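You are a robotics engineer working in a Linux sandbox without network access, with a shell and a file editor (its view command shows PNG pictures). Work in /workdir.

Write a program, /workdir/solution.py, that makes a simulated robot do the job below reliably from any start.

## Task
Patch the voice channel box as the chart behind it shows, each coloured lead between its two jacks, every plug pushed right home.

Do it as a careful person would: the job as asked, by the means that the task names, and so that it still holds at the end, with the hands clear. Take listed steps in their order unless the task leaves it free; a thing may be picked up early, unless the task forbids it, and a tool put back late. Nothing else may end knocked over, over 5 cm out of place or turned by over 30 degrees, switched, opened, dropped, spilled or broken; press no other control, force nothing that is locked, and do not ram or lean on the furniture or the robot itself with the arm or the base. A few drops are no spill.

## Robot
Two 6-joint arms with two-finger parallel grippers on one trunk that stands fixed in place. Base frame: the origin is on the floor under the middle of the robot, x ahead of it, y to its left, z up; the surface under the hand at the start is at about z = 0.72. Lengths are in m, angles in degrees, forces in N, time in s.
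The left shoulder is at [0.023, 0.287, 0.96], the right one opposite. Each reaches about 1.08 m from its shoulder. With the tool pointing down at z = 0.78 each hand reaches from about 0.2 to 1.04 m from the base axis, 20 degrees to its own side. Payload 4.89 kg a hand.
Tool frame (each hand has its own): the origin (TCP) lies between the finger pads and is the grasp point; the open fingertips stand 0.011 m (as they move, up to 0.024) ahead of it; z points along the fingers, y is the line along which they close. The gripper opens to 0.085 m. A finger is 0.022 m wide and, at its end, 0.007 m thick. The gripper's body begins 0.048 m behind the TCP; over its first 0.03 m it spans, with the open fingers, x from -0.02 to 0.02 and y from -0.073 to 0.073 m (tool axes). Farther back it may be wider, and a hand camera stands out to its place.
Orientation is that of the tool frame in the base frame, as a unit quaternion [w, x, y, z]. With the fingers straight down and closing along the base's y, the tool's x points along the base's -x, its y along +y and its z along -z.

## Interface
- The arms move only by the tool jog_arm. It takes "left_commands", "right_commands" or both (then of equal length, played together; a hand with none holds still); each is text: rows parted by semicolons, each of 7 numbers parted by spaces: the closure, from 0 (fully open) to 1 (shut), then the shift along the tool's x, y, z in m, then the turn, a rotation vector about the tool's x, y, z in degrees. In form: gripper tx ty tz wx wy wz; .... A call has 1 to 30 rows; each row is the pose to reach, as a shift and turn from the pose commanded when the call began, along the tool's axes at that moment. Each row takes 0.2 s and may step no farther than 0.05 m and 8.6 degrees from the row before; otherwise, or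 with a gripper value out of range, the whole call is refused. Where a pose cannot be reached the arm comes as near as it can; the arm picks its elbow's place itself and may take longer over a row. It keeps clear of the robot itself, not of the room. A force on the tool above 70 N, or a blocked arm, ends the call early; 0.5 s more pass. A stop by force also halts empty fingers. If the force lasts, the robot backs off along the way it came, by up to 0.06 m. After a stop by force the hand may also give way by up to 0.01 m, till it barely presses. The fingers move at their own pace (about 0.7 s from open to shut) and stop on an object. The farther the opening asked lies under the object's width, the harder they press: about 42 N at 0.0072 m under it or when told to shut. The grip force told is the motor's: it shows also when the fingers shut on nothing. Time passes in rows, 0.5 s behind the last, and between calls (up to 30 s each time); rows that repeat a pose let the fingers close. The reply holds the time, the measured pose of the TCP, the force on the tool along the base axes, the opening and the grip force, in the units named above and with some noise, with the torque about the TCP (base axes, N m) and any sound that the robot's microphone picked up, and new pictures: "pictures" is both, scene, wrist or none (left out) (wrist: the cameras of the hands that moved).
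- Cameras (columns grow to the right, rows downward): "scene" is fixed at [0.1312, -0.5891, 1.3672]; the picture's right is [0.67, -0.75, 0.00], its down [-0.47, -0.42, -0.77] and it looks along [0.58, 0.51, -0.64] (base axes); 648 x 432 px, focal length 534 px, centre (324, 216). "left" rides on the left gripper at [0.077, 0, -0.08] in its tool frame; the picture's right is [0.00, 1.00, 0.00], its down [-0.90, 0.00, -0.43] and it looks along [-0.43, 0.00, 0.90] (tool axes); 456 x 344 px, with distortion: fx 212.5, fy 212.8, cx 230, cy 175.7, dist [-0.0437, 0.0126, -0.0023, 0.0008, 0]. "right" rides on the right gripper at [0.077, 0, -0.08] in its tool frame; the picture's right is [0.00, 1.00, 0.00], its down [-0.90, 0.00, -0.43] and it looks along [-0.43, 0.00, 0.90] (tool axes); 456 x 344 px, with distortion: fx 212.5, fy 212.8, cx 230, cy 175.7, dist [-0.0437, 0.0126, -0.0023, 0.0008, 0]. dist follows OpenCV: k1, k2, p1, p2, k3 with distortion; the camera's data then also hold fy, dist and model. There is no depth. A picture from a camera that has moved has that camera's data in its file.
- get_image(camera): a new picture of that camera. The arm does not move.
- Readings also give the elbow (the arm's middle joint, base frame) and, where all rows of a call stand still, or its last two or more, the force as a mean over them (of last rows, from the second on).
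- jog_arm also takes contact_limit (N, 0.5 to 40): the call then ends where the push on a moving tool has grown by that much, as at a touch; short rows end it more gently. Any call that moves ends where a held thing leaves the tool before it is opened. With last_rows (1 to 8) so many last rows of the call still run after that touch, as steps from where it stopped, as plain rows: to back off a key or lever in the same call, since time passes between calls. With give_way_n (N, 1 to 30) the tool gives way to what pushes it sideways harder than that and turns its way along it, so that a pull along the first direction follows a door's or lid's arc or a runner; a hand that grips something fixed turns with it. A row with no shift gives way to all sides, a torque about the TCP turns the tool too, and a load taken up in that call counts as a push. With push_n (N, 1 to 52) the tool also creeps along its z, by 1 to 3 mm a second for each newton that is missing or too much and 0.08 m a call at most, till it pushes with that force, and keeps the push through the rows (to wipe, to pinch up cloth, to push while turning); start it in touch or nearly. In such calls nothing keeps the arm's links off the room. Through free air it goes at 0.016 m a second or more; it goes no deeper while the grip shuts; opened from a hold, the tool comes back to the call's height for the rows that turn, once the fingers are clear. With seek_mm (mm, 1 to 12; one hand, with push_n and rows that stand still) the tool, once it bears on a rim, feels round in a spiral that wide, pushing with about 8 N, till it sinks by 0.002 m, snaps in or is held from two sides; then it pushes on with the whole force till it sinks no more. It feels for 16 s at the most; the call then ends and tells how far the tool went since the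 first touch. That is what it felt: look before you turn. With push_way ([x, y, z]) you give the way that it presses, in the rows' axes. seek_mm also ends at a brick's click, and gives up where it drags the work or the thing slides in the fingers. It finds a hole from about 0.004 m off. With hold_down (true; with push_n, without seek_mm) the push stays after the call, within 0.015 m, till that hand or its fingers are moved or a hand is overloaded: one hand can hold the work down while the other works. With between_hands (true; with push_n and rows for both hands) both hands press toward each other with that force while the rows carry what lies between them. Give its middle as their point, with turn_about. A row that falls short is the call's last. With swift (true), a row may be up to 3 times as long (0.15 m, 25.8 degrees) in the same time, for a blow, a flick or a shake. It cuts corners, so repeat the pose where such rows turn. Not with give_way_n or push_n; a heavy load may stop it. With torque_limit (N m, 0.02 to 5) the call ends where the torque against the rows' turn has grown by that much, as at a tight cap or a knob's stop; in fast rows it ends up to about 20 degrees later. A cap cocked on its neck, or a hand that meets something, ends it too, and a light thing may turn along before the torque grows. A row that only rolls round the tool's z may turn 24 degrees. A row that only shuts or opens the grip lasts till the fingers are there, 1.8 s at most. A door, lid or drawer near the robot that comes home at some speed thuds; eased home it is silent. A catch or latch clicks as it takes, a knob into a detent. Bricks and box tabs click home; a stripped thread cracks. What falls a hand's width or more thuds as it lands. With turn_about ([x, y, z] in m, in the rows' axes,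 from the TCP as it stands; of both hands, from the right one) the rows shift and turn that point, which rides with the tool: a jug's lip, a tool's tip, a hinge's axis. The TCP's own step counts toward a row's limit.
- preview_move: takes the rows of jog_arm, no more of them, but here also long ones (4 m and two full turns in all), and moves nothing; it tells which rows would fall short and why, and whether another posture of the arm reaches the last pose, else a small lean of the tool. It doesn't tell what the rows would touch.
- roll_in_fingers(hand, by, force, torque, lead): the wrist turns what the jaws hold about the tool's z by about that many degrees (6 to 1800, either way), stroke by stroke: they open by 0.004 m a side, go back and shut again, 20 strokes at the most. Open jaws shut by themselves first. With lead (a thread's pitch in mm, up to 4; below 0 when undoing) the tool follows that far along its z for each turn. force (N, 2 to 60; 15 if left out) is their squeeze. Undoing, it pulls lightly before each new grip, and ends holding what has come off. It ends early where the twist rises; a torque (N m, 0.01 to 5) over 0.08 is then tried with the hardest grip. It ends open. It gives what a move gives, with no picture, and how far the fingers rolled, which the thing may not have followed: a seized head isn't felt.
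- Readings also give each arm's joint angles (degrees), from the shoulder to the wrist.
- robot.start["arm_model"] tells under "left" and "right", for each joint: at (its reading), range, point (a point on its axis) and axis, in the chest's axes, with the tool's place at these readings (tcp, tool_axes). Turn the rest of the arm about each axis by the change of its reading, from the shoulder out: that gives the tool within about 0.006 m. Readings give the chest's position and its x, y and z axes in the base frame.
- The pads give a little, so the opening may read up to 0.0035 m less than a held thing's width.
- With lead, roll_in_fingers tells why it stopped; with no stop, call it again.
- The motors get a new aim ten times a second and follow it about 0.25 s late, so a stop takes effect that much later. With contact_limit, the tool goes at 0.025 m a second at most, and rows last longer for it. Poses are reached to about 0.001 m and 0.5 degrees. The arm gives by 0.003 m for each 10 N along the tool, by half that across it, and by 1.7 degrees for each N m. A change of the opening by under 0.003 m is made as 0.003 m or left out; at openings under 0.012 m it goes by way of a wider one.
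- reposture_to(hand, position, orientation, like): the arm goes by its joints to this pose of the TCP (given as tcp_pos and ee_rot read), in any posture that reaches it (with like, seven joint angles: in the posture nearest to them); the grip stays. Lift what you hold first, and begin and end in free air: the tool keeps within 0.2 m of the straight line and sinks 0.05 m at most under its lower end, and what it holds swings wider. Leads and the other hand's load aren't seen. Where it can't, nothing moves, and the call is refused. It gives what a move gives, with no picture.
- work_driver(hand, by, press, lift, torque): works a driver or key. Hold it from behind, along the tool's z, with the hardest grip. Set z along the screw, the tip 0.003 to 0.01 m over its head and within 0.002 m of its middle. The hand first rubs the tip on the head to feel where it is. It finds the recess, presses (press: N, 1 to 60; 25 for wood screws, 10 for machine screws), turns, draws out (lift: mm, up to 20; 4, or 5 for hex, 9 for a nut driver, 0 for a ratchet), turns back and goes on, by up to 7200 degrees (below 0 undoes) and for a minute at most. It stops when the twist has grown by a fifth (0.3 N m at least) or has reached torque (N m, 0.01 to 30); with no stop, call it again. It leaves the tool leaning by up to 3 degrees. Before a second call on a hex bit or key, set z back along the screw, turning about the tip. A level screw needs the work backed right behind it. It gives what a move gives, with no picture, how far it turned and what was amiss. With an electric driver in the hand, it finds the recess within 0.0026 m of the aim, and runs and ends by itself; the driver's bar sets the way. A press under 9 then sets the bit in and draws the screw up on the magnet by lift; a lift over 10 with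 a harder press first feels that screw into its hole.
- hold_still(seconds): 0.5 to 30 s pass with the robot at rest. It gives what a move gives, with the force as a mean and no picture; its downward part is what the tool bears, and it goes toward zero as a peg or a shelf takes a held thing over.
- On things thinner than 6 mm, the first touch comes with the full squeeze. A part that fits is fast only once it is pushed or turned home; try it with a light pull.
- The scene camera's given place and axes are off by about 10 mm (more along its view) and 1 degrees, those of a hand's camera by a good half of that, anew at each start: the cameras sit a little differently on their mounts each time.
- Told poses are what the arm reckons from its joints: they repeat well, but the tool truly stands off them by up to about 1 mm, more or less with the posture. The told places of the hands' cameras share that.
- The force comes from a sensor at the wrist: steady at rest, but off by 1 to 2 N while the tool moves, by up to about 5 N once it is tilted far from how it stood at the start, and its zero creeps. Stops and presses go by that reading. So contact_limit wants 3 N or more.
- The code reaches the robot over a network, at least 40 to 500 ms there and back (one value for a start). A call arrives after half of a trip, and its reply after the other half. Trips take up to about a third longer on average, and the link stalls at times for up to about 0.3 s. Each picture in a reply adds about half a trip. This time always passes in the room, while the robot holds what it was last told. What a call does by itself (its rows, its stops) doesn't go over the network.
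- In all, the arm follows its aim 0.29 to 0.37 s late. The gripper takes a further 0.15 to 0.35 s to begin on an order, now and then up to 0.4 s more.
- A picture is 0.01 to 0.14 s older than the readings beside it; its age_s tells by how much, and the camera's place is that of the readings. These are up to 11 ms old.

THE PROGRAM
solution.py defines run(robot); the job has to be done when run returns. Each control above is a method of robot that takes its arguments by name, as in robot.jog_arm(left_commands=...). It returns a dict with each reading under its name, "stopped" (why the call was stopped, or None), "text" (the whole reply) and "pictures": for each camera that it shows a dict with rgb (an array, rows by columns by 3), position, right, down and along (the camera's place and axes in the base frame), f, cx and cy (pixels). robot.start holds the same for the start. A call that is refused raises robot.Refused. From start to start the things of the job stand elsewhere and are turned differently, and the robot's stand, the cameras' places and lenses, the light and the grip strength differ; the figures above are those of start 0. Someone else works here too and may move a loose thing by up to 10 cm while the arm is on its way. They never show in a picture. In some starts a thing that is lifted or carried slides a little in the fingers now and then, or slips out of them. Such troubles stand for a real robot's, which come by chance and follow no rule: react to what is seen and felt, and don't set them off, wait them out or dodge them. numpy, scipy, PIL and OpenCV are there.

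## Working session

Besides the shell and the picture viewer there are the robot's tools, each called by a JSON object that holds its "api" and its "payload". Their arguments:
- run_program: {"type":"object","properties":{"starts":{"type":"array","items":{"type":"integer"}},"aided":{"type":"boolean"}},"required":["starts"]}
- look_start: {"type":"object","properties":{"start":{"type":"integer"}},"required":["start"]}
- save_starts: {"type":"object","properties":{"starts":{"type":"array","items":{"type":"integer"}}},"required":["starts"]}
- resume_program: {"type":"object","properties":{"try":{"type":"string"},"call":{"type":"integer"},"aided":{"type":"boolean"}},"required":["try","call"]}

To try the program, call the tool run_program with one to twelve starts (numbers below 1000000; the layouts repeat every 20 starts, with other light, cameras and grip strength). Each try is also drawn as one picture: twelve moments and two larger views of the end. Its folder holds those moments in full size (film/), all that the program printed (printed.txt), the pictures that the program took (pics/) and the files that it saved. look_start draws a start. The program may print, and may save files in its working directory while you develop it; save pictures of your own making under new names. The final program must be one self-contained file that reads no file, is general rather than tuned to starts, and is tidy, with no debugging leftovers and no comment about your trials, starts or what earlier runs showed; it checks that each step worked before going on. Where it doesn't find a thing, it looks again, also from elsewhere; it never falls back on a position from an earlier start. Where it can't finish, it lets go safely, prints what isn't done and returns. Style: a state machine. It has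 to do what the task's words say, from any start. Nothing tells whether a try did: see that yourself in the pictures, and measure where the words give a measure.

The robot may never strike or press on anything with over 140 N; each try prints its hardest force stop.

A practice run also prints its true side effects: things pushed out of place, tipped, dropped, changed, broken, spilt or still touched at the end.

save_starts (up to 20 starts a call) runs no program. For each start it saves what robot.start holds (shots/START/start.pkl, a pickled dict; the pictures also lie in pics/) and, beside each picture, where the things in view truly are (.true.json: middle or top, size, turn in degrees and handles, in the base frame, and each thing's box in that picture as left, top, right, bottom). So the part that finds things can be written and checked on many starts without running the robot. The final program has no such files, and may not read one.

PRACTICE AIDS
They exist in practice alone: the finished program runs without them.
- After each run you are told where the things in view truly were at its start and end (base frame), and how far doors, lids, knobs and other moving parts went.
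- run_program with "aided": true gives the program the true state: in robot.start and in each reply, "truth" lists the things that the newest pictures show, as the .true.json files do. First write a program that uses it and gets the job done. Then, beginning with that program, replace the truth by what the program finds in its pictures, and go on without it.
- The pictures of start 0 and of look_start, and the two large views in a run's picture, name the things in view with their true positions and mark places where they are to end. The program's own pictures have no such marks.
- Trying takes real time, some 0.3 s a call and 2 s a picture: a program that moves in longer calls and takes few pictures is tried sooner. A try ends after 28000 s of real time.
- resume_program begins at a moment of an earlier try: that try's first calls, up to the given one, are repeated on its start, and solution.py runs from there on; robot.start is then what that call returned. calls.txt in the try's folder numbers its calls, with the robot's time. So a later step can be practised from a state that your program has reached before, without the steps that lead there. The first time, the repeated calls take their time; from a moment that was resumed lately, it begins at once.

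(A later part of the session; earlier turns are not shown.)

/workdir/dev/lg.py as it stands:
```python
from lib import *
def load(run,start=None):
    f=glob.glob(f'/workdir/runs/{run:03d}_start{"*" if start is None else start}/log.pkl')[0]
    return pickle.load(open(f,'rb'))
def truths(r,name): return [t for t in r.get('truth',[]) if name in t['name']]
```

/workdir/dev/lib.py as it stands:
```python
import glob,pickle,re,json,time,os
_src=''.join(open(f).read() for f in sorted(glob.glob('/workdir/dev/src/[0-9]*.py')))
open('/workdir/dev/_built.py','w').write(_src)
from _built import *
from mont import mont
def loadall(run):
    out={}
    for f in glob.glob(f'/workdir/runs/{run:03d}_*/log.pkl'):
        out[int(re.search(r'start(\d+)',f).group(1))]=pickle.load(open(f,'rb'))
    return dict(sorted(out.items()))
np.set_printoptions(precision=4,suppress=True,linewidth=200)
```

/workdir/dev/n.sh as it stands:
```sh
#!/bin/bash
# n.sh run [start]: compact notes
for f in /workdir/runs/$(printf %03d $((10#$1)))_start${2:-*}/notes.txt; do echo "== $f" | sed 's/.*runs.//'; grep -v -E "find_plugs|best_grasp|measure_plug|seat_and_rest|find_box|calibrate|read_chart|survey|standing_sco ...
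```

{"api": "run_program", "payload": {"starts": [209,211,212,213,214,215,217,218,204,216,219,210], "aided": false}}

```text
start 209: the program ran to its end; ended at 1929 s after 816 calls; force stops 0; side effects: none; picture: runs/053_start209/film.png
truly, at the start (base frame, m): red jumper lead middle [0.654, 0.127, 0.723]; red jumper plug middle [0.57, 0.047, 0.727], turned -56.0 degrees; red jumper plug middle [0.549, 0.077, 0.727], turned -56.0 degrees; yellow jumper lead middle [0.637, -0.145, 0.723]; yellow jumper plug middle [0.529, -0.189, 0.727], turned -59.0 degrees; yellow jumper plug middle [0.548, -0.22, 0.727], turned -59.0 degrees; white jumper lead middle [0.651, 0.281, 0.723]; white jumper plug middle [0.568, 0.199, 0.727], turned -54.0 degrees; white jumper plug middle [0.547, 0.229, 0.727], turned -54.0 degrees; blue jumper lead middle [0.809, -0.194, 0.723]; blue jumper plug middle [0.701, -0.239, 0.727], turned -59.0 degrees; blue jumper plug middle [0.72, -0.269, 0.727], turned -59.0 degrees; hinge post middle [0.501, -0.527, 0.741], turned -90.0 degrees; bell dome middle [0.68, -0.535, 0.729], turned -90.0 degrees; low diffuser block middle [0.635, 0.375, 0.747], turned -87.0 degrees; locking pin middle [0.675, -0.61, 0.745], turned -90.0 degrees
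truly, at the end (base frame, m): red jumper lead middle [0.698, 0.028, 0.877]; red jumper plug middle [0.687, -0.024, 0.772], turned 35.0 degrees; red jumper plug middle [0.741, 0.05, 0.772], turned -94.0 degrees; yellow jumper lead middle [0.698, -0.051, 0.799]; yellow jumper plug middle [0.728, -0.031, 0.772], turned -146.0 degrees; yellow jumper plug middle [0.673, -0.105, 0.772], turned 51.0 degrees; white jumper lead middle [0.716, -0.11, 0.802]; white jumper plug middle [0.715, -0.112, 0.772], turned -40.0 degrees; white jumper plug middle [0.68, -0.065, 0.772], turned 9.0 degrees; blue jumper lead middle [0.714, -0.127, 0.812]; blue jumper plug middle [0.722, -0.072, 0.772], turned 129.0 degrees; blue jumper plug middle [0.667, -0.146, 0.772], turned 94.0 degrees; china door knob middle [0.42, -0.6, 0.733], turned -90.0 degrees; hinge post middle [0.501, -0.527, 0.741], turned -90.0 degrees; frame thumb nut middle [0.42, -0.665, 0.727], turned -90.0 degrees; door plinth middle [0.545, -0.695, 0.74], turned -90.0 degrees
home 8 t 1928 measure_box 1 locate 11 back_out 1 stage 3 regrip 6 sweep 2

start 211: the program ran to its end; ended at 1442 s after 531 calls; force stops 0; side effects: none; picture: runs/053_start211/film.png
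truly, at the start (base frame, m): red jumper lead middle [0.631, 0.224, 0.723]; red jumper plug middle [0.52, 0.202, 0.727], turned -114.0 degrees; red jumper plug middle [0.535, 0.234, 0.727], turned -114.0 degrees; yellow jumper lead middle [0.631, -0.184, 0.723]; yellow jumper plug middle [0.526, -0.135, 0.727], turned -106.0 degrees; yellow jumper plug middle [0.516, -0.169, 0.727], turned -106.0 degrees; white jumper lead middle [0.662, 0.327, 0.723]; white jumper plug middle [0.548, 0.349, 0.727], turned -110.0 degrees; white jumper plug middle [0.56, 0.383, 0.727], turned -110.0 degrees; blue jumper lead middle [0.833, -0.142, 0.723]; blue jumper plug middle [0.736, -0.13, 0.727], turned -105.0 degrees; blue jumper plug middle [0.727, -0.164, 0.727], turned -105.0 degrees; low diffuser block middle [0.635, 0.475, 0.747], turned -87.0 degrees; low diffuser block middle [0.71, 0.475, 0.747], turned -88.0 degrees; voice channel box middle [0.718, 0.09, 0.743], turned -81.0 degrees; tall diffuser block middle [0.785, 0.475, 0.772], turned -94.0 degrees
truly, at the end (base frame, m): red jumper lead middle [0.653, 0.182, 0.805]; red jumper plug middle [0.705, 0.191, 0.772], turned -76.0 degrees; red jumper plug middle [0.676, 0.104, 0.772], turned -36.0 degrees; yellow jumper lead middle [0.714, 0.073, 0.805]; yellow jumper plug middle [0.717, 0.111, 0.772], turned -126.0 degrees; yellow jumper plug middle [0.688, 0.023, 0.772], turned 66.0 degrees; white jumper lead middle [0.702, 0.0, 0.79]; white jumper plug middle [0.73, 0.029, 0.772], turned -106.0 degrees; white jumper plug middle [0.682, 0.064, 0.772], turned 66.0 degrees; blue jumper lead middle [0.673, 0.046, 0.787]; blue jumper plug middle [0.694, -0.017, 0.772], turned -37.0 degrees; blue jumper plug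 middle [0.723, 0.07, 0.772], turned -39.0 degrees; china door knob middle [0.42, -0.5, 0.733], turned -90.0 degrees; frame thumb nut middle [0.42, -0.565, 0.727], turned -90.0 degrees; door plinth middle [0.545, -0.595, 0.74], turned -90.0 degrees; hinge post middle [0.501, -0.427, 0.741], turned -90.0 degrees
home 8 t 1442 locate 8 regrip 1

start 212: the program ran to its end; ended at 1869 s after 744 calls; force stops 0; side effects: none; picture: runs/053_start212/film.png
truly, at the start (base frame, m): red jumper lead middle [0.682, 0.177, 0.723]; red jumper plug middle [0.575, 0.131, 0.727], turned -75.0 degrees; red jumper plug middle [0.566, 0.166, 0.727], turned -75.0 degrees; yellow jumper lead middle [0.645, -0.242, 0.723]; yellow jumper plug middle [0.538, -0.197, 0.727], turned -104.0 degrees; yellow jumper plug middle [0.529, -0.232, 0.727], turned -104.0 degrees; white jumper lead middle [0.841, 0.291, 0.723]; white jumper plug middle [0.728, 0.263, 0.727], turned -85.0 degrees; white jumper plug middle [0.725, 0.299, 0.727], turned -85.0 degrees; blue jumper lead middle [0.87, -0.264, 0.723]; blue jumper plug middle [0.757, -0.237, 0.727], turned -94.0 degrees; blue jumper plug middle [0.754, -0.273, 0.727], turned -94.0 degrees; low diffuser block middle [0.635, 0.375, 0.747], turned -87.0 degrees; low diffuser block middle [0.71, 0.375, 0.747], turned -88.0 degrees; tall diffuser block middle [0.785, 0.375, 0.772], turned -94.0 degrees; voice channel box middle [0.768, -0.014, 0.743], turned -74.0 degrees
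truly, at the end (base frame, m): red jumper lead middle [0.712, 0.049, 0.876]; red jumper plug middle [0.724, -0.005, 0.772], turned 61.0 degrees; red jumper plug middle [0.742, 0.086, 0.772], turned -68.0 degrees; yellow jumper lead middle [0.741, -0.032, 0.798]; yellow jumper plug middle [0.764, 0.007, 0.772], turned -120.0 degrees; yellow jumper plug middle [0.746, -0.084, 0.772], turned 92.0 degrees; white jumper lead middle [0.77, -0.109, 0.834]; white jumper plug middle [0.787, -0.072, 0.772], turned -90.0 degrees; white jumper plug middle [0.735, -0.044, 0.772], turned 151.0 degrees; blue jumper lead middle [0.731, -0.059, 0.787]; blue jumper plug middle [0.776, -0.033, 0.772], turned -34.0 degrees; blue jumper plug middle [0.757, -0.123, 0.772], turned 106.0 degrees; china door knob middle [0.42, -0.6, 0.733], turned -90.0 degrees; hinge post middle [0.501, -0.527, 0.741], turned -90.0 degrees; frame thumb nut middle [0.42, -0.665, 0.727], turned -90.0 degrees; door plinth middle [0.545, -0.695, 0.74], turned -90.0 degrees
home 8 t 1869 locate 12 stage 4 regrip 2 sweep 1

start 213: the program ran to its end; ended at 1876 s after 785 calls; force stops 0; side effects: none; picture: runs/053_start213/film.png
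truly, at the start (base frame, m): red jumper lead middle [0.66, 0.218, 0.723]; red jumper plug middle [0.567, 0.148, 0.727], turned -62.0 degrees; red jumper plug middle [0.55, 0.18, 0.727], turned -62.0 degrees; yellow jumper lead middle [0.639, -0.156, 0.723]; yellow jumper plug middle [0.524, -0.143, 0.727], turned -67.0 degrees; yellow jumper plug middle [0.539, -0.176, 0.727], turned -67.0 degrees; white jumper lead middle [0.725, 0.317, 0.723]; white jumper plug middle [0.616, 0.275, 0.727], turned -78.0 degrees; white jumper plug middle [0.609, 0.31, 0.727], turned -78.0 degrees; blue jumper lead middle [0.797, -0.144, 0.723]; blue jumper plug middle [0.686, -0.107, 0.727], turned -99.0 degrees; blue jumper plug middle [0.681, -0.142, 0.727], turned -99.0 degrees; low diffuser block middle [0.635, 0.475, 0.747], turned -87.0 degrees; low diffuser block middle [0.71, 0.475, 0.747], turned -88.0 degrees; short diffuser block middle [0.635, 0.55, 0.735], turned -94.0 degrees; tall diffuser block middle [0.785, 0.475, 0.772], turned -94.0 degrees
truly, at the end (base frame, m): red jumper lead middle [0.733, 0.143, 0.876]; red jumper plug middle [0.74, 0.089, 0.772], turned 55.0 degrees; red jumper plug middle [0.767, 0.177, 0.772], turned -75.0 degrees; yellow jumper lead middle [0.761, 0.035, 0.805]; yellow jumper plug middle [0.753, 0.008, 0.772], turned -157.0 degrees; yellow jumper plug middle [0.781, 0.096, 0.772], turned -126.0 degrees; white jumper lead middle [0.775, 0.047, 0.878]; white jumper plug middle [0.795, 0.016, 0.772], turned -54.0 degrees; white jumper plug middle [0.746, 0.049, 0.772], turned 114.0 degrees; blue jumper lead middle [0.771, 0.027, 0.801]; blue jumper plug middle [0.76, -0.032, 0.772], turned 144.0 degrees; blue jumper plug middle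 [0.788, 0.056, 0.772], turned -33.0 degrees; china door knob middle [0.42, -0.5, 0.733], turned -90.0 degrees; frame thumb nut middle [0.42, -0.565, 0.727], turned -90.0 degrees; door plinth middle [0.545, -0.595, 0.74], turned -90.0 degrees; hinge post middle [0.501, -0.427, 0.741], turned -90.0 degrees
home 8 t 1876 locate 14 stage 5 regrip 2 back_out 1

start 214: the program ran to its end; ended at 1800 s after 723 calls; force stops 0; side effects: none; picture: runs/053_start214/film.png
truly, at the start (base frame, m): red jumper lead middle [0.632, 0.05, 0.725]; red jumper plug middle [0.544, 0.008, 0.727], turned -118.0 degrees; red jumper plug middle [0.561, 0.039, 0.727], turned -118.0 degrees; yellow jumper lead middle [0.708, -0.38, 0.723]; yellow jumper plug middle [0.592, -0.381, 0.727], turned -81.0 degrees; yellow jumper plug middle [0.598, -0.416, 0.727], turned -81.0 degrees; white jumper lead middle [0.658, 0.227, 0.723]; white jumper plug middle [0.564, 0.158, 0.727], turned -63.0 degrees; white jumper plug middle [0.548, 0.19, 0.727], turned -63.0 degrees; blue jumper lead middle [0.678, -0.23, 0.723]; blue jumper plug middle [0.561, -0.22, 0.727], turned -71.0 degrees; blue jumper plug middle [0.572, -0.254, 0.727], turned -71.0 degrees; low diffuser block middle [0.635, 0.325, 0.747], turned -87.0 degrees; low diffuser block middle [0.71, 0.325, 0.747], turned -88.0 degrees; tall diffuser block middle [0.785, 0.325, 0.772], turned -94.0 degrees; voice channel box middle [0.705, -0.076, 0.743], turned -96.0 degrees
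truly, at the end (base frame, m): red jumper lead middle [0.66, 0.018, 0.798]; red jumper plug middle [0.717, 0.026, 0.772], turned -81.0 degrees; red jumper plug middle [0.667, -0.051, 0.772], turned -82.0 degrees; yellow jumper lead middle [0.705, -0.088, 0.828]; yellow jumper plug middle [0.659, -0.133, 0.772], turned 37.0 degrees; yellow jumper plug middle [0.709, -0.055, 0.772], turned -139.0 degrees; white jumper lead middle [0.708, -0.103, 0.878]; white jumper plug middle [0.663, -0.092, 0.772], turned 75.0 degrees; white jumper plug middle [0.701, -0.137, 0.772], turned 70.0 degrees; blue jumper lead middle [0.705, -0.172, 0.866]; blue jumper plug middle [0.705, -0.096, 0.772], turned -101.0 degrees; blue jumper plug middle [0.655, -0.174, 0.772], turned -96.0 degrees; china door knob middle [0.42, -0.65, 0.733], turned -90.0 degrees; hinge post middle [0.501, -0.577, 0.741], turned -90.0 degrees; frame thumb nut middle [0.42, -0.715, 0.727], turned -90.0 degrees; door plinth middle [0.545, -0.745, 0.74], turned -90.0 degrees
home 8 t 1800 locate 12 stage 4 regrip 1

start 215: the program ran to its end; ended at 1624 s after 664 calls; force stops 0; side effects: none; picture: runs/053_start215/film.png
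truly, at the start (base frame, m): red jumper lead middle [0.711, 0.284, 0.723]; red jumper plug middle [0.595, 0.272, 0.727], turned -93.0 degrees; red jumper plug middle [0.597, 0.308, 0.727], turned -93.0 degrees; yellow jumper lead middle [0.706, -0.239, 0.725]; yellow jumper plug middle [0.591, -0.217, 0.727], turned -88.0 degrees; yellow jumper plug middle [0.59, -0.256, 0.727], turned -93.0 degrees; white jumper lead middle [0.824, 0.404, 0.723]; white jumper plug middle [0.714, 0.366, 0.727], turned -80.0 degrees; white jumper plug middle [0.708, 0.402, 0.727], turned -80.0 degrees; blue jumper lead middle [0.673, -0.201, 0.723]; blue jumper plug middle [0.58, -0.13, 0.727], turned -119.0 degrees; blue jumper plug middle [0.563, -0.162, 0.727], turned -117.0 degrees; low diffuser block middle [0.635, 0.475, 0.747], turned -87.0 degrees; low diffuser block middle [0.71, 0.475, 0.747], turned -88.0 degrees; tall diffuser block middle [0.785, 0.475, 0.772], turned -94.0 degrees; medium diffuser block middle [0.71, 0.55, 0.76], turned -87.0 degrees
truly, at the end (base frame, m): red jumper lead middle [0.712, 0.16, 0.8]; red jumper plug middle [0.673, 0.113, 0.772], turned 39.0 degrees; red jumper plug middle [0.728, 0.187, 0.772], turned -74.0 degrees; yellow jumper lead middle [0.712, 0.047, 0.808]; yellow jumper plug middle [0.659, 0.032, 0.772], turned 127.0 degrees; yellow jumper plug middle [0.714, 0.106, 0.772], turned -144.0 degrees; white jumper lead middle [0.68, 0.015, 0.798]; white jumper plug middle [0.701, 0.025, 0.772], turned -124.0 degrees; white jumper plug middle [0.666, 0.073, 0.772], turned 84.0 degrees; blue jumper lead middle [0.714, 0.027, 0.824]; blue jumper plug middle [0.707, 0.066, 0.771], turned -62.0 degrees; blue jumper plug middle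 [0.653, -0.008, 0.772], turned 66.0 degrees; china door knob middle [0.42, -0.5, 0.733], turned -90.0 degrees; frame thumb nut middle [0.42, -0.565, 0.727], turned -90.0 degrees; door plinth middle [0.545, -0.595, 0.74], turned -90.0 degrees; hinge post middle [0.501, -0.427, 0.741], turned -90.0 degrees
home 8 t 1624 measure_box 3 locate 11 stage 3

start 217: the program ran to its end; ended at 2344 s after 1014 calls; force stops 0; side effects: none; picture: runs/053_start217/film.png
truly, at the start (base frame, m): red jumper lead middle [0.839, 0.238, 0.724]; red jumper plug middle [0.749, 0.164, 0.727], turned -60.0 degrees; red jumper plug middle [0.729, 0.196, 0.727], turned -60.0 degrees; yellow jumper lead middle [0.835, -0.375, 0.723]; yellow jumper plug middle [0.726, -0.334, 0.727], turned -102.0 degrees; yellow jumper plug middle [0.719, -0.369, 0.727], turned -102.0 degrees; white jumper lead middle [0.739, 0.238, 0.723]; white jumper plug middle [0.627, 0.207, 0.727], turned -83.0 degrees; white jumper plug middle [0.623, 0.243, 0.727], turned -83.0 degrees; blue jumper lead middle [0.639, -0.168, 0.723]; blue jumper plug middle [0.526, -0.167, 0.727], turned -56.0 degrees; blue jumper plug middle [0.546, -0.197, 0.727], turned -56.0 degrees; low diffuser block middle [0.635, 0.375, 0.747], turned -87.0 degrees; low diffuser block middle [0.71, 0.375, 0.747], turned -88.0 degrees; tall diffuser block middle [0.785, 0.375, 0.772], turned -94.0 degrees; medium diffuser block middle [0.71, 0.45, 0.76], turned -87.0 degrees
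truly, at the end (base frame, m): red jumper lead middle [0.795, 0.03, 0.805]; red jumper plug middle [0.717, -0.007, 0.772], turned 24.0 degrees; red jumper plug middle [0.779, 0.061, 0.771], turned -102.0 degrees; yellow jumper lead middle [0.746, -0.072, 0.803]; yellow jumper plug middle [0.695, -0.086, 0.772], turned 20.0 degrees; yellow jumper plug middle [0.758, -0.019, 0.772], turned -149.0 degrees; white jumper lead middle [0.692, -0.099, 0.809]; white jumper plug middle [0.736, -0.098, 0.772], turned -123.0 degrees; white jumper plug middle [0.706, -0.047, 0.772], turned -11.0 degrees; blue jumper lead middle [0.728, -0.133, 0.862]; blue jumper plug middle [0.747, -0.058, 0.772], turned -64.0 degrees; blue jumper plug middle [0.685, -0.126, 0.772], turned -65.0 degrees; china door knob middle [0.42, -0.6, 0.733], turned -90.0 degrees; hinge post middle [0.501, -0.527, 0.741], turned -90.0 degrees; frame thumb nut middle [0.42, -0.665, 0.727], turned -90.0 degrees; door plinth middle [0.545, -0.695, 0.74], turned -90.0 degrees
home 8 t 2344 locate 13 back_out 1 stage 5 regrip 8 sweep 3 reach_in 2 twist 1

start 218: the program ran to its end; ended at 2373 s after 940 calls; force stops 0; side effects: none; picture: runs/053_start218/film.png
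truly, at the start (base frame, m): red jumper lead middle [0.588, 0.215, 0.723]; red jumper plug middle [0.484, 0.164, 0.727], turned -72.0 degrees; red jumper plug middle [0.473, 0.198, 0.727], turned -72.0 degrees; yellow jumper lead middle [0.723, -0.371, 0.723]; yellow jumper plug middle [0.627, -0.307, 0.727], turned -116.0 degrees; yellow jumper plug middle [0.61, -0.339, 0.727], turned -116.0 degrees; white jumper lead middle [0.596, 0.324, 0.723]; white jumper plug middle [0.492, 0.273, 0.727], turned -73.0 degrees; white jumper plug middle [0.481, 0.308, 0.727], turned -73.0 degrees; blue jumper lead middle [0.638, -0.13, 0.723]; blue jumper plug middle [0.528, -0.095, 0.727], turned -77.0 degrees; blue jumper plug middle [0.536, -0.13, 0.727], turned -77.0 degrees; low diffuser block middle [0.585, 0.425, 0.747], turned -87.0 degrees; low diffuser block middle [0.66, 0.425, 0.747], turned -88.0 degrees; tall diffuser block middle [0.735, 0.425, 0.772], turned -94.0 degrees; bell dome middle [0.63, -0.485, 0.729], turned -90.0 degrees
truly, at the end (base frame, m): red jumper lead middle [0.694, 0.112, 0.801]; red jumper plug middle [0.719, 0.116, 0.772], turned -79.0 degrees; red jumper plug middle [0.686, 0.03, 0.772], turned -148.0 degrees; yellow jumper lead middle [0.713, -0.034, 0.821]; yellow jumper plug middle [0.727, 0.034, 0.772], turned 81.0 degrees; yellow jumper plug middle [0.694, -0.051, 0.772], turned -174.0 degrees; white jumper lead middle [0.716, -0.066, 0.79]; white jumper plug middle [0.736, -0.047, 0.772], turned -98.0 degrees; white jumper plug middle [0.69, -0.011, 0.772], turned 50.0 degrees; blue jumper lead middle [0.709, -0.03, 0.791]; blue jumper plug middle [0.732, -0.006, 0.772], turned -39.0 degrees; blue jumper plug middle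 [0.698, -0.092, 0.772], turned 96.0 degrees; china door knob middle [0.37, -0.55, 0.733], turned -90.0 degrees; frame thumb nut middle [0.37, -0.615, 0.727], turned -90.0 degrees; hinge post middle [0.451, -0.477, 0.741], turned -90.0 degrees; door plinth middle [0.495, -0.645, 0.74], turned -90.0 degrees
home 8 t 2373 locate 18 regrip 2 sweep 1 stage 4 back_out 1 put_down 2

start 204: the program ran to its end; ended at 1858 s after 678 calls; force stops 0; side effects: none; picture: runs/053_start204/film.png
truly, at the start (base frame, m): red jumper lead middle [0.61, 0.143, 0.723]; red jumper plug middle [0.52, 0.071, 0.727], turned -59.0 degrees; red jumper plug middle [0.501, 0.1, 0.727], turned -63.0 degrees; yellow jumper lead middle [0.839, -0.29, 0.723]; yellow jumper plug middle [0.723, -0.283, 0.727], turned -85.0 degrees; yellow jumper plug middle [0.727, -0.318, 0.727], turned -85.0 degrees; white jumper lead middle [0.634, 0.233, 0.734]; white jumper plug middle [0.532, 0.183, 0.727], turned 139.0 degrees; white jumper plug middle [0.519, 0.217, 0.727], turned -73.0 degrees; blue jumper lead middle [0.596, -0.162, 0.723]; blue jumper plug middle [0.513, -0.082, 0.727], turned -102.0 degrees; blue jumper plug middle [0.506, -0.118, 0.727], turned -102.0 degrees; tall diffuser block middle [0.735, 0.375, 0.772], turned -94.0 degrees; low diffuser block middle [0.66, 0.375, 0.747], turned -88.0 degrees; low diffuser block middle [0.585, 0.375, 0.747], turned -87.0 degrees; medium diffuser block middle [0.66, 0.45, 0.76], turned -87.0 degrees
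truly, at the end (base frame, m): red jumper lead middle [0.634, 0.036, 0.873]; red jumper plug middle [0.636, -0.026, 0.772], turned 33.0 degrees; red jumper plug middle [0.675, 0.058, 0.772], turned -82.0 degrees; yellow jumper lead middle [0.661, -0.063, 0.801]; yellow jumper plug middle [0.639, -0.108, 0.772], turned 124.0 degrees; yellow jumper plug middle [0.678, -0.024, 0.772], turned -133.0 degrees; white jumper lead middle [0.674, -0.106, 0.807]; white jumper plug middle [0.682, -0.106, 0.772], turned 157.0 degrees; white jumper plug middle [0.638, -0.067, 0.772], turned 115.0 degrees; blue jumper lead middle [0.688, -0.145, 0.861]; blue jumper plug middle [0.68, -0.065, 0.772], turned -47.0 degrees; blue jumper plug middle [0.641, -0.149, 0.772], turned -87.0 degrees; china door knob middle [0.37, -0.6, 0.733], turned -90.0 degrees; hinge post middle [0.451, -0.527, 0.741], turned -90.0 degrees; frame thumb nut middle [0.37, -0.665, 0.727], turned -90.0 degrees; door plinth middle [0.495, -0.695, 0.74], turned -90.0 degrees
home 8 t 1858 locate 12 put_down 1 measure_box 1 stage 3

start 216: the program ran to its end; ended at 1696 s after 716 calls; force stops 0; side effects: none; picture: runs/053_start216/film.png
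truly, at the start (base frame, m): red jumper lead middle [0.686, 0.248, 0.723]; red jumper plug middle [0.569, 0.25, 0.727], turned -115.0 degrees; red jumper plug middle [0.584, 0.283, 0.727], turned -115.0 degrees; yellow jumper lead middle [0.65, -0.114, 0.723]; yellow jumper plug middle [0.542, -0.089, 0.727], turned -66.0 degrees; yellow jumper plug middle [0.557, -0.122, 0.727], turned -66.0 degrees; white jumper lead middle [0.832, 0.446, 0.723]; white jumper plug middle [0.738, 0.378, 0.727], turned -63.0 degrees; white jumper plug middle [0.721, 0.41, 0.727], turned -63.0 degrees; blue jumper lead middle [0.84, -0.129, 0.723]; blue jumper plug middle [0.741, -0.095, 0.727], turned -91.0 degrees; blue jumper plug middle [0.741, -0.131, 0.727], turned -91.0 degrees; low diffuser block middle [0.635, 0.475, 0.747], turned -87.0 degrees; low diffuser block middle [0.71, 0.475, 0.747], turned -88.0 degrees; tall diffuser block middle [0.785, 0.475, 0.772], turned -94.0 degrees; hinge post middle [0.501, -0.427, 0.741], turned -90.0 degrees
truly, at the end (base frame, m): red jumper lead middle [0.752, 0.162, 0.8]; red jumper plug middle [0.789, 0.183, 0.772], turned -70.0 degrees; red jumper plug middle [0.732, 0.11, 0.772], turned -146.0 degrees; yellow jumper lead middle [0.739, 0.099, 0.823]; yellow jumper plug middle [0.717, 0.03, 0.772], turned 124.0 degrees; yellow jumper plug middle [0.774, 0.103, 0.772], turned -62.0 degrees; white jumper lead middle [0.731, 0.022, 0.791]; white jumper plug middle [0.759, 0.022, 0.772], turned -124.0 degrees; white jumper plug middle [0.725, 0.07, 0.772], turned 28.0 degrees; blue jumper lead middle [0.776, 0.011, 0.803]; blue jumper plug middle [0.71, -0.011, 0.772], turned 61.0 degrees; blue jumper plug middle [0.766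, 0.062, 0.772], turned -99.0 degrees; china door knob middle [0.42, -0.5, 0.733], turned -90.0 degrees; frame thumb nut middle [0.42, -0.565, 0.727], turned -90.0 degrees; door plinth middle [0.545, -0.595, 0.74], turned -90.0 degrees; hinge post middle [0.501, -0.427, 0.741], turned -90.0 degrees
home 8 t 1696 locate 11 stage 3 regrip 2 sweep 1

start 219: the program ran to its end; ended at 1464 s after 627 calls; force stops 0; side effects: none; picture: runs/053_start219/film.png
truly, at the start (base frame, m): red jumper lead middle [0.589, 0.258, 0.723]; red jumper plug middle [0.501, 0.182, 0.727], turned -58.0 degrees; red jumper plug middle [0.482, 0.212, 0.727], turned -58.0 degrees; yellow jumper lead middle [0.735, -0.321, 0.723]; yellow jumper plug middle [0.619, -0.307, 0.727], turned -88.0 degrees; yellow jumper plug middle [0.62, -0.343, 0.727], turned -88.0 degrees; white jumper lead middle [0.807, 0.304, 0.723]; white jumper plug middle [0.707, 0.315, 0.727], turned -116.0 degrees; white jumper plug middle [0.723, 0.347, 0.727], turned -116.0 degrees; blue jumper lead middle [0.612, -0.157, 0.723]; blue jumper plug middle [0.496, -0.138, 0.727], turned -85.0 degrees; blue jumper plug middle [0.499, -0.173, 0.727], turned -85.0 degrees; low diffuser block middle [0.585, 0.425, 0.747], turned -87.0 degrees; low diffuser block middle [0.66, 0.425, 0.747], turned -88.0 degrees; tall diffuser block middle [0.735, 0.425, 0.772], turned -94.0 degrees; medium diffuser block middle [0.66, 0.5, 0.76], turned -87.0 degrees
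truly, at the end (base frame, m): red jumper lead middle [0.616, 0.102, 0.802]; red jumper plug middle [0.635, 0.11, 0.772], turned -65.0 degrees; red jumper plug middle [0.624, 0.018, 0.772], turned -136.0 degrees; yellow jumper lead middle [0.657, -0.008, 0.803]; yellow jumper plug middle [0.663, 0.033, 0.772], turned -115.0 degrees; yellow jumper plug middle [0.653, -0.059, 0.772], turned 65.0 degrees; white jumper lead middle [0.676, -0.052, 0.802]; white jumper plug middle [0.692, -0.044, 0.772], turned -99.0 degrees; white jumper plug middle [0.638, -0.02, 0.772], turned 66.0 degrees; blue jumper lead middle [0.685, -0.038, 0.804]; blue jumper plug middle [0.667, -0.097, 0.772], turned 140.0 degrees; blue jumper plug middle [0.678, -0.006, 0.772], turned -28.0 degrees; china door knob middle [0.37, -0.55, 0.733], turned -90.0 degrees; frame thumb nut middle [0.37, -0.615, 0.727], turned -90.0 degrees; hinge post middle [0.451, -0.477, 0.741], turned -90.0 degrees; door plinth middle [0.495, -0.645, 0.74], turned -90.0 degrees
home 8 t 1464 locate 9 regrip 3 sweep 1 stage 1

start 210: the program ran to its end; ended at 2022 s after 804 calls; force stops 0; side effects: none; picture: runs/053_start210/film.png
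truly, at the start (base frame, m): red jumper lead middle [0.771, 0.202, 0.723]; red jumper plug middle [0.657, 0.175, 0.727], turned -86.0 degrees; red jumper plug middle [0.655, 0.211, 0.727], turned -86.0 degrees; yellow jumper lead middle [0.839, -0.295, 0.723]; yellow jumper plug middle [0.738, -0.24, 0.727], turned -88.0 degrees; yellow jumper plug middle [0.739, -0.276, 0.727], turned -88.0 degrees; white jumper lead middle [0.764, 0.306, 0.723]; white jumper plug middle [0.656, 0.262, 0.727], turned -77.0 degrees; white jumper plug middle [0.648, 0.297, 0.727], turned -77.0 degrees; blue jumper lead middle [0.616, -0.279, 0.723]; blue jumper plug middle [0.54, -0.191, 0.727], turned -130.0 degrees; blue jumper plug middle [0.517, -0.218, 0.727], turned -130.0 degrees; bell dome middle [0.68, -0.535, 0.729], turned -90.0 degrees; low diffuser block middle [0.635, 0.375, 0.747], turned -87.0 degrees; hinge post middle [0.501, -0.527, 0.741], turned -90.0 degrees; locking pin middle [0.675, -0.61, 0.745], turned -90.0 degrees
truly, at the end (base frame, m): red jumper lead middle [0.687, 0.052, 0.858]; red jumper plug middle [0.694, -0.023, 0.772], turned 78.0 degrees; red jumper plug middle [0.727, 0.063, 0.772], turned -79.0 degrees; yellow jumper lead middle [0.739, -0.096, 0.868]; yellow jumper plug middle [0.736, -0.018, 0.772], turned -105.0 degrees; yellow jumper plug middle [0.703, -0.104, 0.772], turned -84.0 degrees; white jumper lead middle [0.714, -0.126, 0.809]; white jumper plug middle [0.745, -0.1, 0.772], turned -100.0 degrees; white jumper plug middle [0.699, -0.064, 0.772], turned 95.0 degrees; blue jumper lead middle [0.763, -0.116, 0.807]; blue jumper plug middle [0.741, -0.059, 0.772], turned -124.0 degrees; blue jumper plug middle [0.707,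 -0.145, 0.772], turned 50.0 degrees; china door knob middle [0.42, -0.6, 0.733], turned -90.0 degrees; hinge post middle [0.501, -0.527, 0.741], turned -90.0 degrees; frame thumb nut middle [0.42, -0.665, 0.727], turned -90.0 degrees; door plinth middle [0.545, -0.695, 0.74], turned -90.0 degrees
home 8 t 2022 locate 14 stage 6
```

```bash
cd /workdir/dev; ls ../runs/053_start209; cat ../runs/053_start209/printed.txt | cut -c1-200; for s in 209 211 212 213 214 215 217 218 204 216 219 210; do echo "== $s"; ./n.sh 053 $s | grep -E "thud|left the tool|!!|pop|! (release|withdraw|make_way|carry|put_down|take|aim|reach_in|check|inspect|finish|locate)" | cut -c1-150; done
```

```text
calls.txt
film
film.png
log.pkl
notes.txt
pics
printed.txt
solution.py
home 8 t 1928 measure_box 1 locate 11 back_out 1 stage 3 regrip 6 sweep 2
== 209
== 211
== 212
[410] ! release right [0.6296, -0.0738, 0.8346] F [1.2, -0.7, -0.6] o212 lim 4 r17 contact
== 213
== 214
[498] !! fold enter right [35.0, 50.6, 0.0, 80.1, 136.0, 140.3, 83.0]
[499] !! fold enter right [35.0, 51.9, 0.0, 80.1, 137.1, 140.4, 83.1]
[501] !! fold push right [35.0, 52.0, 0.0, 80.1, 137.3, 140.3, 83.0]
[502] !! fold push right [35.0, 52.2, 0.0, 79.8, 136.9, 140.5, 83.2]
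[503] !! fold push right [34.9, 52.4, 0.0, 80.0, 137.7, 140.3, 83.0]
[504] !! fold push right [35.0, 52.6, 0.0, 80.0, 137.8, 140.4, 83.1]
[505] !! fold push right [35.0, 52.6, 0.0, 80.0, 137.9, 140.6, 83.2]
[506] !! fold push right [35.0, 52.7, 0.0, 80.0, 138.1, 140.6, 83.1]
[507] !! fold push right [35.0, 52.9, 0.0, 80.3, 138.9, 140.8, 82.6]
[508] !! fold push right [35.1, 53.1, 0.0, 80.0, 138.5, 141.1, 82.9]
[509] !! fold push right [35.1, 53.1, 0.0, 80.2, 138.9, 141.2, 82.9]
[510] !! fold push right [35.0, 53.5, 0.0, 80.3, 139.6, 140.8, 82.6]
[511] !! fold push right [35.0, 53.8, 0.0, 80.3, 139.9, 140.8, 82.5]
[512] !! fold push right [35.1, 54.0, 0.0, 80.2, 139.9, 141.0, 82.8]
[513] !! fold push right [34.9, 53.6, 0.0, 80.5, 140.2, 140.3, 82.2]
[514] !! fold release right [34.9, 53.6, 0.0, 80.5, 140.2, 140.3, 82.2]
[515] !! fold release right [36.7, 51.8, 0.0, 80.0, 135.7, 140.4, 85.1]
[516] !! fold release right [43.4, 50.2, 0.0, 75.6, 121.0, 140.4, 96.4]
== 215
== 217
[536] !! fold push right [35.1, 61.9, 0.0, 55.8, 111.3, 140.2, 98.2]
[537] !! fold push right [35.1, 62.0, 0.0, 55.8, 111.3, 140.3, 98.3]
[538] !! fold push right [35.1, 62.2, 0.0, 55.9, 111.7, 140.1, 98.2]
[539] !! fold push right [35.1, 62.3, 0.0, 55.9, 111.8, 140.1, 98.2]
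[540] !! fold push right [35.1, 62.4, 0.0, 55.8, 111.7, 140.2, 98.3]
[541] !! fold push right [35.1, 62.5, 0.0, 55.7, 111.6, 140.3, 98.4]
[542] !! fold push right [35.2, 62.6, 0.0, 55.6, 111.5, 140.5, 98.5]
[543] !! fold push right [35.2, 62.7, 0.0, 55.7, 111.8, 140.6, 98.5]
[544] !! fold push right [35.2, 62.9, 0.0, 55.6, 111.7, 140.8, 98.7]
[545] !! fold push right [35.1, 63.3, 0.0, 55.8, 112.5, 140.5, 98.4]
[546] !! fold push right [35.1, 63.4, 0.0, 55.8, 112.7, 140.4, 98.3]
[547] !! fold push right [35.1, 63.6, 0.0, 55.6, 112.6, 140.6, 98.5]
[730] ! clear_jack left [0.7594, 0.0619, 0.836] F [1.5, -3.1, -2.8] o133 lim 18 pop 
[968] ! clear_jack left [0.7605, 0.0668, 0.8346] F [1.3, -2.6, -3.0] o141 lim 18 pop 
== 218
[102] ! clear_jack right [0.7208, -0.0231, 0.8366] F [-0.5, 1.1, -1.0] o137 lim 18 pop 
[449] !! fold enter right [39.5, 56.9, 0.0, 70.8, 141.8, 141.3, 72.1]
[450] !! fold enter right [39.6, 57.6, 0.0, 70.7, 142.4, 141.4, 72.2]
[451] !! fold enter right [39.4, 56.8, 0.0, 71.1, 142.4, 140.7, 71.5]
[452] !! fold enter right [40.1, 58.2, 0.0, 70.8, 144.2, 144.7, 71.6]
[453] !! fold enter right [40.2, 59.0, 0.0, 70.5, 144.6, 144.9, 72.0]
[454] !! fold enter right [40.2, 58.3, 0.0, 70.6, 143.9, 144.7, 72.0]
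[455] !! fold enter right [39.8, 57.5, 0.0, 70.8, 142.7, 142.8, 71.9]
[456] !! fold enter right [39.9, 58.3, 0.0, 70.5, 143.3, 143.0, 71.9]
[457] !! fold enter right [39.8, 57.5, 0.0, 70.9, 143.2, 142.8, 71.9]
[458] !! fold enter right [40.2, 58.1, 0.0, 71.0, 144.3, 144.7, 71.6]
[459] !! fold enter right [40.2, 58.9, 0.0, 70.8, 144.9, 144.8, 71.7]
[460] !! fold enter right [40.1, 58.1, 0.0, 71.2, 144.8, 144.6, 71.5]
[461] !! fold enter right [40.2, 58.6, 0.0, 70.3, 144.1, 145.0, 71.5]
[462] !! fold enter right [40.4, 59.5, 0.0, 70.1, 144.8, 145.7, 71.7]
[463] !! fold enter right [40.2, 58.5, 0.0, 70.4, 144.1, 145.0, 71.7]
[465] !! fold back_out right [40.2, 52.7, 0.0, 70.0, 137.8, 145.0, 71.6]
[466] !! fold back_out right [50.0, 51.6, 0.0, 67.9, 120.3, 146.3, 89.0]
[467] !! fold stage right [50.0, 48.2, 0.0, 66.0, 115.0, 146.3, 88.9]
[470] !! reach stage right row 9 (row 9: joint 3 at its end (1 is at the shoulder); short by 0.009 m and 0.0 degrees)
[474] ! put_down right [0.4798, 0.1369, 0.7516] F [2.2, 0.8, -0.2] o131 lim 5 r25 contact
[507] ! take left [0.481, 0.1339, 0.7635] F [-1.1, -0.4, 1.7] o lim 8 r4 the held thing left the tool
[544] !! reach stage right row 3 (row 3: joint 3 at its end (1 is at the shoulder); short by 0.007 m and 0.0 degrees)
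[548] ! put_down right [0.4507, 0.121, 0.745] F [2.7, 1.9, 0.2] o032 lim 5 r26 contact
== 204
[57] ! carry right [0.549, -0.1266, 0.9118] F [0.7, -1.3, -3.1] o132 lim 12 r22 contact
[60] ! put_down right [0.549, -0.1263, 0.7528] F [0.3, 0.3, 0.4] o132 lim 5 r15 contact
[443] !! fold enter right [38.2, 50.4, 0.0, 85.5, 146.8, 140.2, 76.1]
[445] !! fold push right [38.2, 50.6, 0.0, 85.5, 146.8, 140.3, 76.2]
[446] !! fold push right [38.2, 50.9, 0.0, 85.5, 147.1, 140.2, 76.2]
[447] !! fold push right [38.2, 51.0, 0.0, 85.5, 147.3, 140.2, 76.2]
[448] !! fold push right [38.3, 51.2, 0.0, 85.5, 147.4, 140.3, 76.2]
[449] !! fold push right [38.3, 51.3, 0.0, 85.4, 147.4, 140.4, 76.3]
[450] !! fold push right [38.3, 51.5, 0.0, 85.4, 147.5, 140.6, 76.3]
[451] !! fold push right [38.4, 51.6, 0.0, 85.3, 147.5, 140.8, 76.4]
[452] !! fold push right [38.4, 51.8, 0.0, 85.2, 147.6, 140.9, 76.5]
[453] !! fold push right [38.3, 52.1, 0.0, 85.3, 148.2, 140.5, 76.3]
[454] !! fold push right [38.3, 52.3, 0.0, 85.2, 148.3, 140.6, 76.3]
[455] !! fold push right [38.3, 52.6, 0.0, 85.2, 148.4, 140.6, 76.4]
[456] !! fold push right [38.4, 52.7, 0.0, 85.1, 148.4, 140.9, 76.6]
[457] !! fold push right [38.3, 52.5, 0.0, 85.3, 148.5, 140.4, 76.3]
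[459] !! fold release right [40.1, 50.2, 0.0, 85.4, 144.0, 140.2, 79.1]
[460] !! fold release right [47.1, 47.5, 0.0, 83.0, 130.3, 140.7, 90.2]
[461] !! fold release right [53.4, 44.1, 0.0, 77.2, 113.5, 140.3, 100.1]
== 216
[405] ! release right [0.7365, 0.0823, 0.8113] F [-2.1, 0.8, -1.8] o213 lim 4 r9 contact
[408] ! release right [0.7236, 0.0756, 0.8244] F [-1.7, 1.4, -1.6] o213 lim 4 r6 contact
[411] ! release right [0.7292, 0.0778, 0.8299] F [-3.4, 1.0, -1.0] o213 lim 4 r6 contact
[414] ! release right [0.7241, 0.0749, 0.8164] F [-1.9, 1.5, -0.1] o213 lim 4 r6 contact
[417] ! release right [0.7205, 0.0731, 0.8202] F [-2.8, 2.5, -0.1] o213 lim 4 r6 contact
[420] ! release right [0.7246, 0.0755, 0.8252] F [-3.6, 1.7, -1.0] o213 lim 4 r6 contact
== 219
== 210
```

View /workdir/runs/053_start218/film.png

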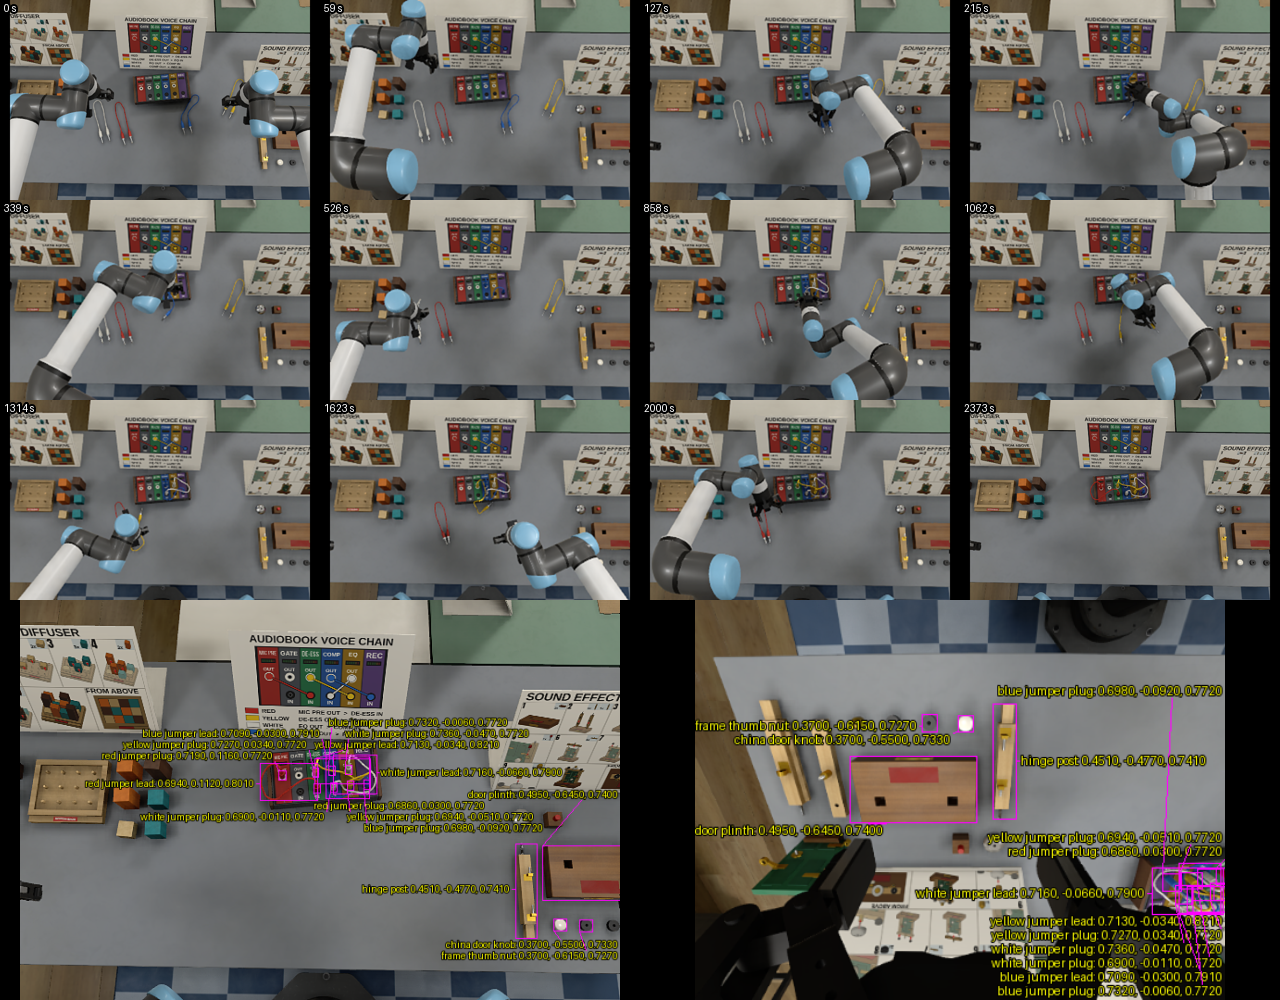

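```bash
cd /workdir/dev; cat > x5.py <<'E'
from lg import *
st,log=load(21,3)
for k,(n,tag,h,r) in enumerate(log):
    if r.get('stopped') and 'as much' not in r['stopped'] and 'left the tool' not in r['stopped']:
        p=[e for e in log[:k] if 'ctx' not in e[3]][-1][3]
        print(n,tag,h,r['stopped'][:200],'\n  before',p[h+'_joint angles'],'\n  after',r[h+'_joint angles'],r[h+'_tcp_pos'])
print(st['arm_model']['right'] if 0 else [ (j.get('range')) for j in st['arm_model']['right']['joints']] if isinstance(st['arm_model']['right'],dict) and 'joints' in st['arm_model']['right'] else st['arm_model']['right'])
import glob,pickle
for f in sorted(glob.glob('/workdir/runs/0[45]*/notes.txt')):
    import re
    v=[(float(m.group(3).split(',')[5]),m.group(1),m.group(2),m.group(3)) for m in re.finditer(r'!! fold (\w+) (\w+) \[([^\]]*)\]',open(f).read())]
    if v and max(v)[0]>142: print(f.split('/')[3],max(v))
E
python x5.py; ./n.sh 053 218 | awk -F'[][]' '$2>=400 && $2<=640' | grep -v fold | cut -c1-140;  ./n.sh 053 216 | awk -F'[][]' '$2>=330 && $2<=480' | grep -v fold | cut -c1-140
```

```text
75 side right stopped in row 4 (right hand): the force on the tool passed its limit at 565 N (the readings are from after the stop); the commanded pose is now the measured one 
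  before [50.5, 38.9, 0.0, 97.4, 143.7, 150.2, 81.7] 
  after [45.3, 53.9, 0.0, 79.3, 140.1, 172.3, 111.9] [0.656, 0.0263, 0.9176]
{'at': [4.54, 3.45, 0.0, 98.97, 102.46, 90.01, 4.55], 'range': [[-170.0, 170.0], [-95.0, 112.0], [0.0, 0.0], [2.0, 164.0], [-66.0, 273.0], [-170.0, 170.0], [-175.0, 175.0]], 'point': [[0.06, -0.42, 0.0], [0.0491, -0.2824, 0.0], [0.0491, -0.2824, 0.0], [0.085, -0.411, 0.4242], [0.4666, -0.3807, 0.3399], [0.4565, -0.2541, 0.3399], [0.5563, -0.2461, 0.24]], 'axis': [[0.0, 0.0, 1.0], [-0.0792, 0.9969, 0.0], [0.0, 0.0, 0.0], [-0.0792, 0.9969, 0.0], [0.0792, -0.9969, 0.0], [-0.9969, -0.0792, -0.0008], [0.0008, -0.0001, -1.0]], 'slides': [False, False, False, False, False, False, False], 'tcp': [0.5564, -0.2462, 0.098], 'tool_axes': [[-1.0, 0.0001, -0.0008], [0.0001, 1.0, -0.0001], [0.0008, -0.0001, -1.0]]}
053_start218 (146.3, 'stage', 'right', '50.0, 48.2, 0.0, 66.0, 115.0, 146.3, 88.9')
[403] locate yellow O2 
[429] carry yellow O2 
[437] line_up yellow O2 
[439] enter yellow O2 
[441] missed [0.5 0. 0.5] 
[444] missed [-2. 0. 0.2] 
[447] missed [4. 0. 1.4] 
[450] missed [6.5 0. 1.7] 
[453] missed [9.5 0. 2.7] 
[456] missed [8. 0. 2.4] 
[459] missed [ 9.5 -1.5 2.8] 
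[462] missed [10. 1. 3.] 
[464] back_out yellow O2 
[466] stage yellow O2 
[470] !! reach stage right row 9 (row 9: joint 3 at its end (1 is at the shoulder); short by 0.009 m and 0.0 degrees)
[471] put_down yellow O2 
[474] ! put_down right [0.4798, 0.1369, 0.7516] F [2.2, 0.8, -0.2] o131 lim 5 r25 contact
[474] let_go yellow O2 
[482] locate yellow O2 
[507] ! take left [0.481, 0.1339, 0.7635] F [-1.1, -0.4, 1.7] o lim 8 r4 the held thing left the tool
[507] let_go yellow O2 
[515] locate yellow O2 
[540] stage yellow O2 
[544] !! reach stage right row 3 (row 3: joint 3 at its end (1 is at the shoulder); short by 0.007 m and 0.0 degrees)
[545] put_down yellow O2 
[548] ! put_down right [0.4507, 0.121, 0.745] F [2.7, 1.9, 0.2] o032 lim 5 r26 contact
[548] let_go yellow O2 
[556] locate yellow O2 
[581] carry yellow O2 
[589] line_up yellow O2 
[591] enter yellow O2 
[594] push yellow O2 
[605] ! push left [0.7131, 0.0459, 0.7999] F [-1.4, 0.1, 10.2] o144 lim None snap 
[607] steps 10:4 11:6 15:3 16:3 17:6 17:10 18:13 19:15 24:10 25:9 27:9S 29:13S -> release
[607] release yellow O2 
[614] locate yellow I4 
[336] ! push left [0.7037, 0.0741, 0.7958] F [-2.0, 0.6, 8.9] o132 lim None snap 
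[338] steps 10:4 11:7 12:8 16:6 17:7 18:10 18:12 20:14 20:17 24:15 26:13 30:11S 31:17S -> release
[338] release white I3 
[346] locate yellow O2 
[375] carry yellow O2 
[383] line_up yellow O2 
[385] enter yellow O2 
[388] push yellow O2 
[401] ! push right [0.7562, 0.093, 0.7963] F [-4.7, -0.1, 11.9] o132 lim None snap 
[403] steps 10:4 11:6 12:7 14:7 17:6 18:8 19:10 19:13 20:15 21:17 26:11 28:10 30:12S 31:17S -> release
[403] release yellow O2 
[405] ! release right [0.7365, 0.0823, 0.8113] F [-2.1, 0.8, -1.8] o213 lim 4 r9 contact
[408] ! release right [0.7236, 0.0756, 0.8244] F [-1.7, 1.4, -1.6] o213 lim 4 r6 contact
[411] ! release right [0.7292, 0.0778, 0.8299] F [-3.4, 1.0, -1.0] o213 lim 4 r6 contact
[414] ! release right [0.7241, 0.0749, 0.8164] F [-1.9, 1.5, -0.1] o213 lim 4 r6 contact
[417] ! release right [0.7205, 0.0731, 0.8202] F [-2.8, 2.5, -0.1] o213 lim 4 r6 contact
[420] ! release right [0.7246, 0.0755, 0.8252] F [-3.6, 1.7, -1.0] o213 lim 4 r6 contact
[428] locate yellow I4 
[434] tight route locate -0.007
[458] stage yellow I4 
[463] ! stage left [0.6061, 0.1338, 1.1109] F [2.2, -0.8, -4.4] o14 lim 3.5 r24 contact
[470] let_go yellow I4 
[477] locate yellow I4 
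```

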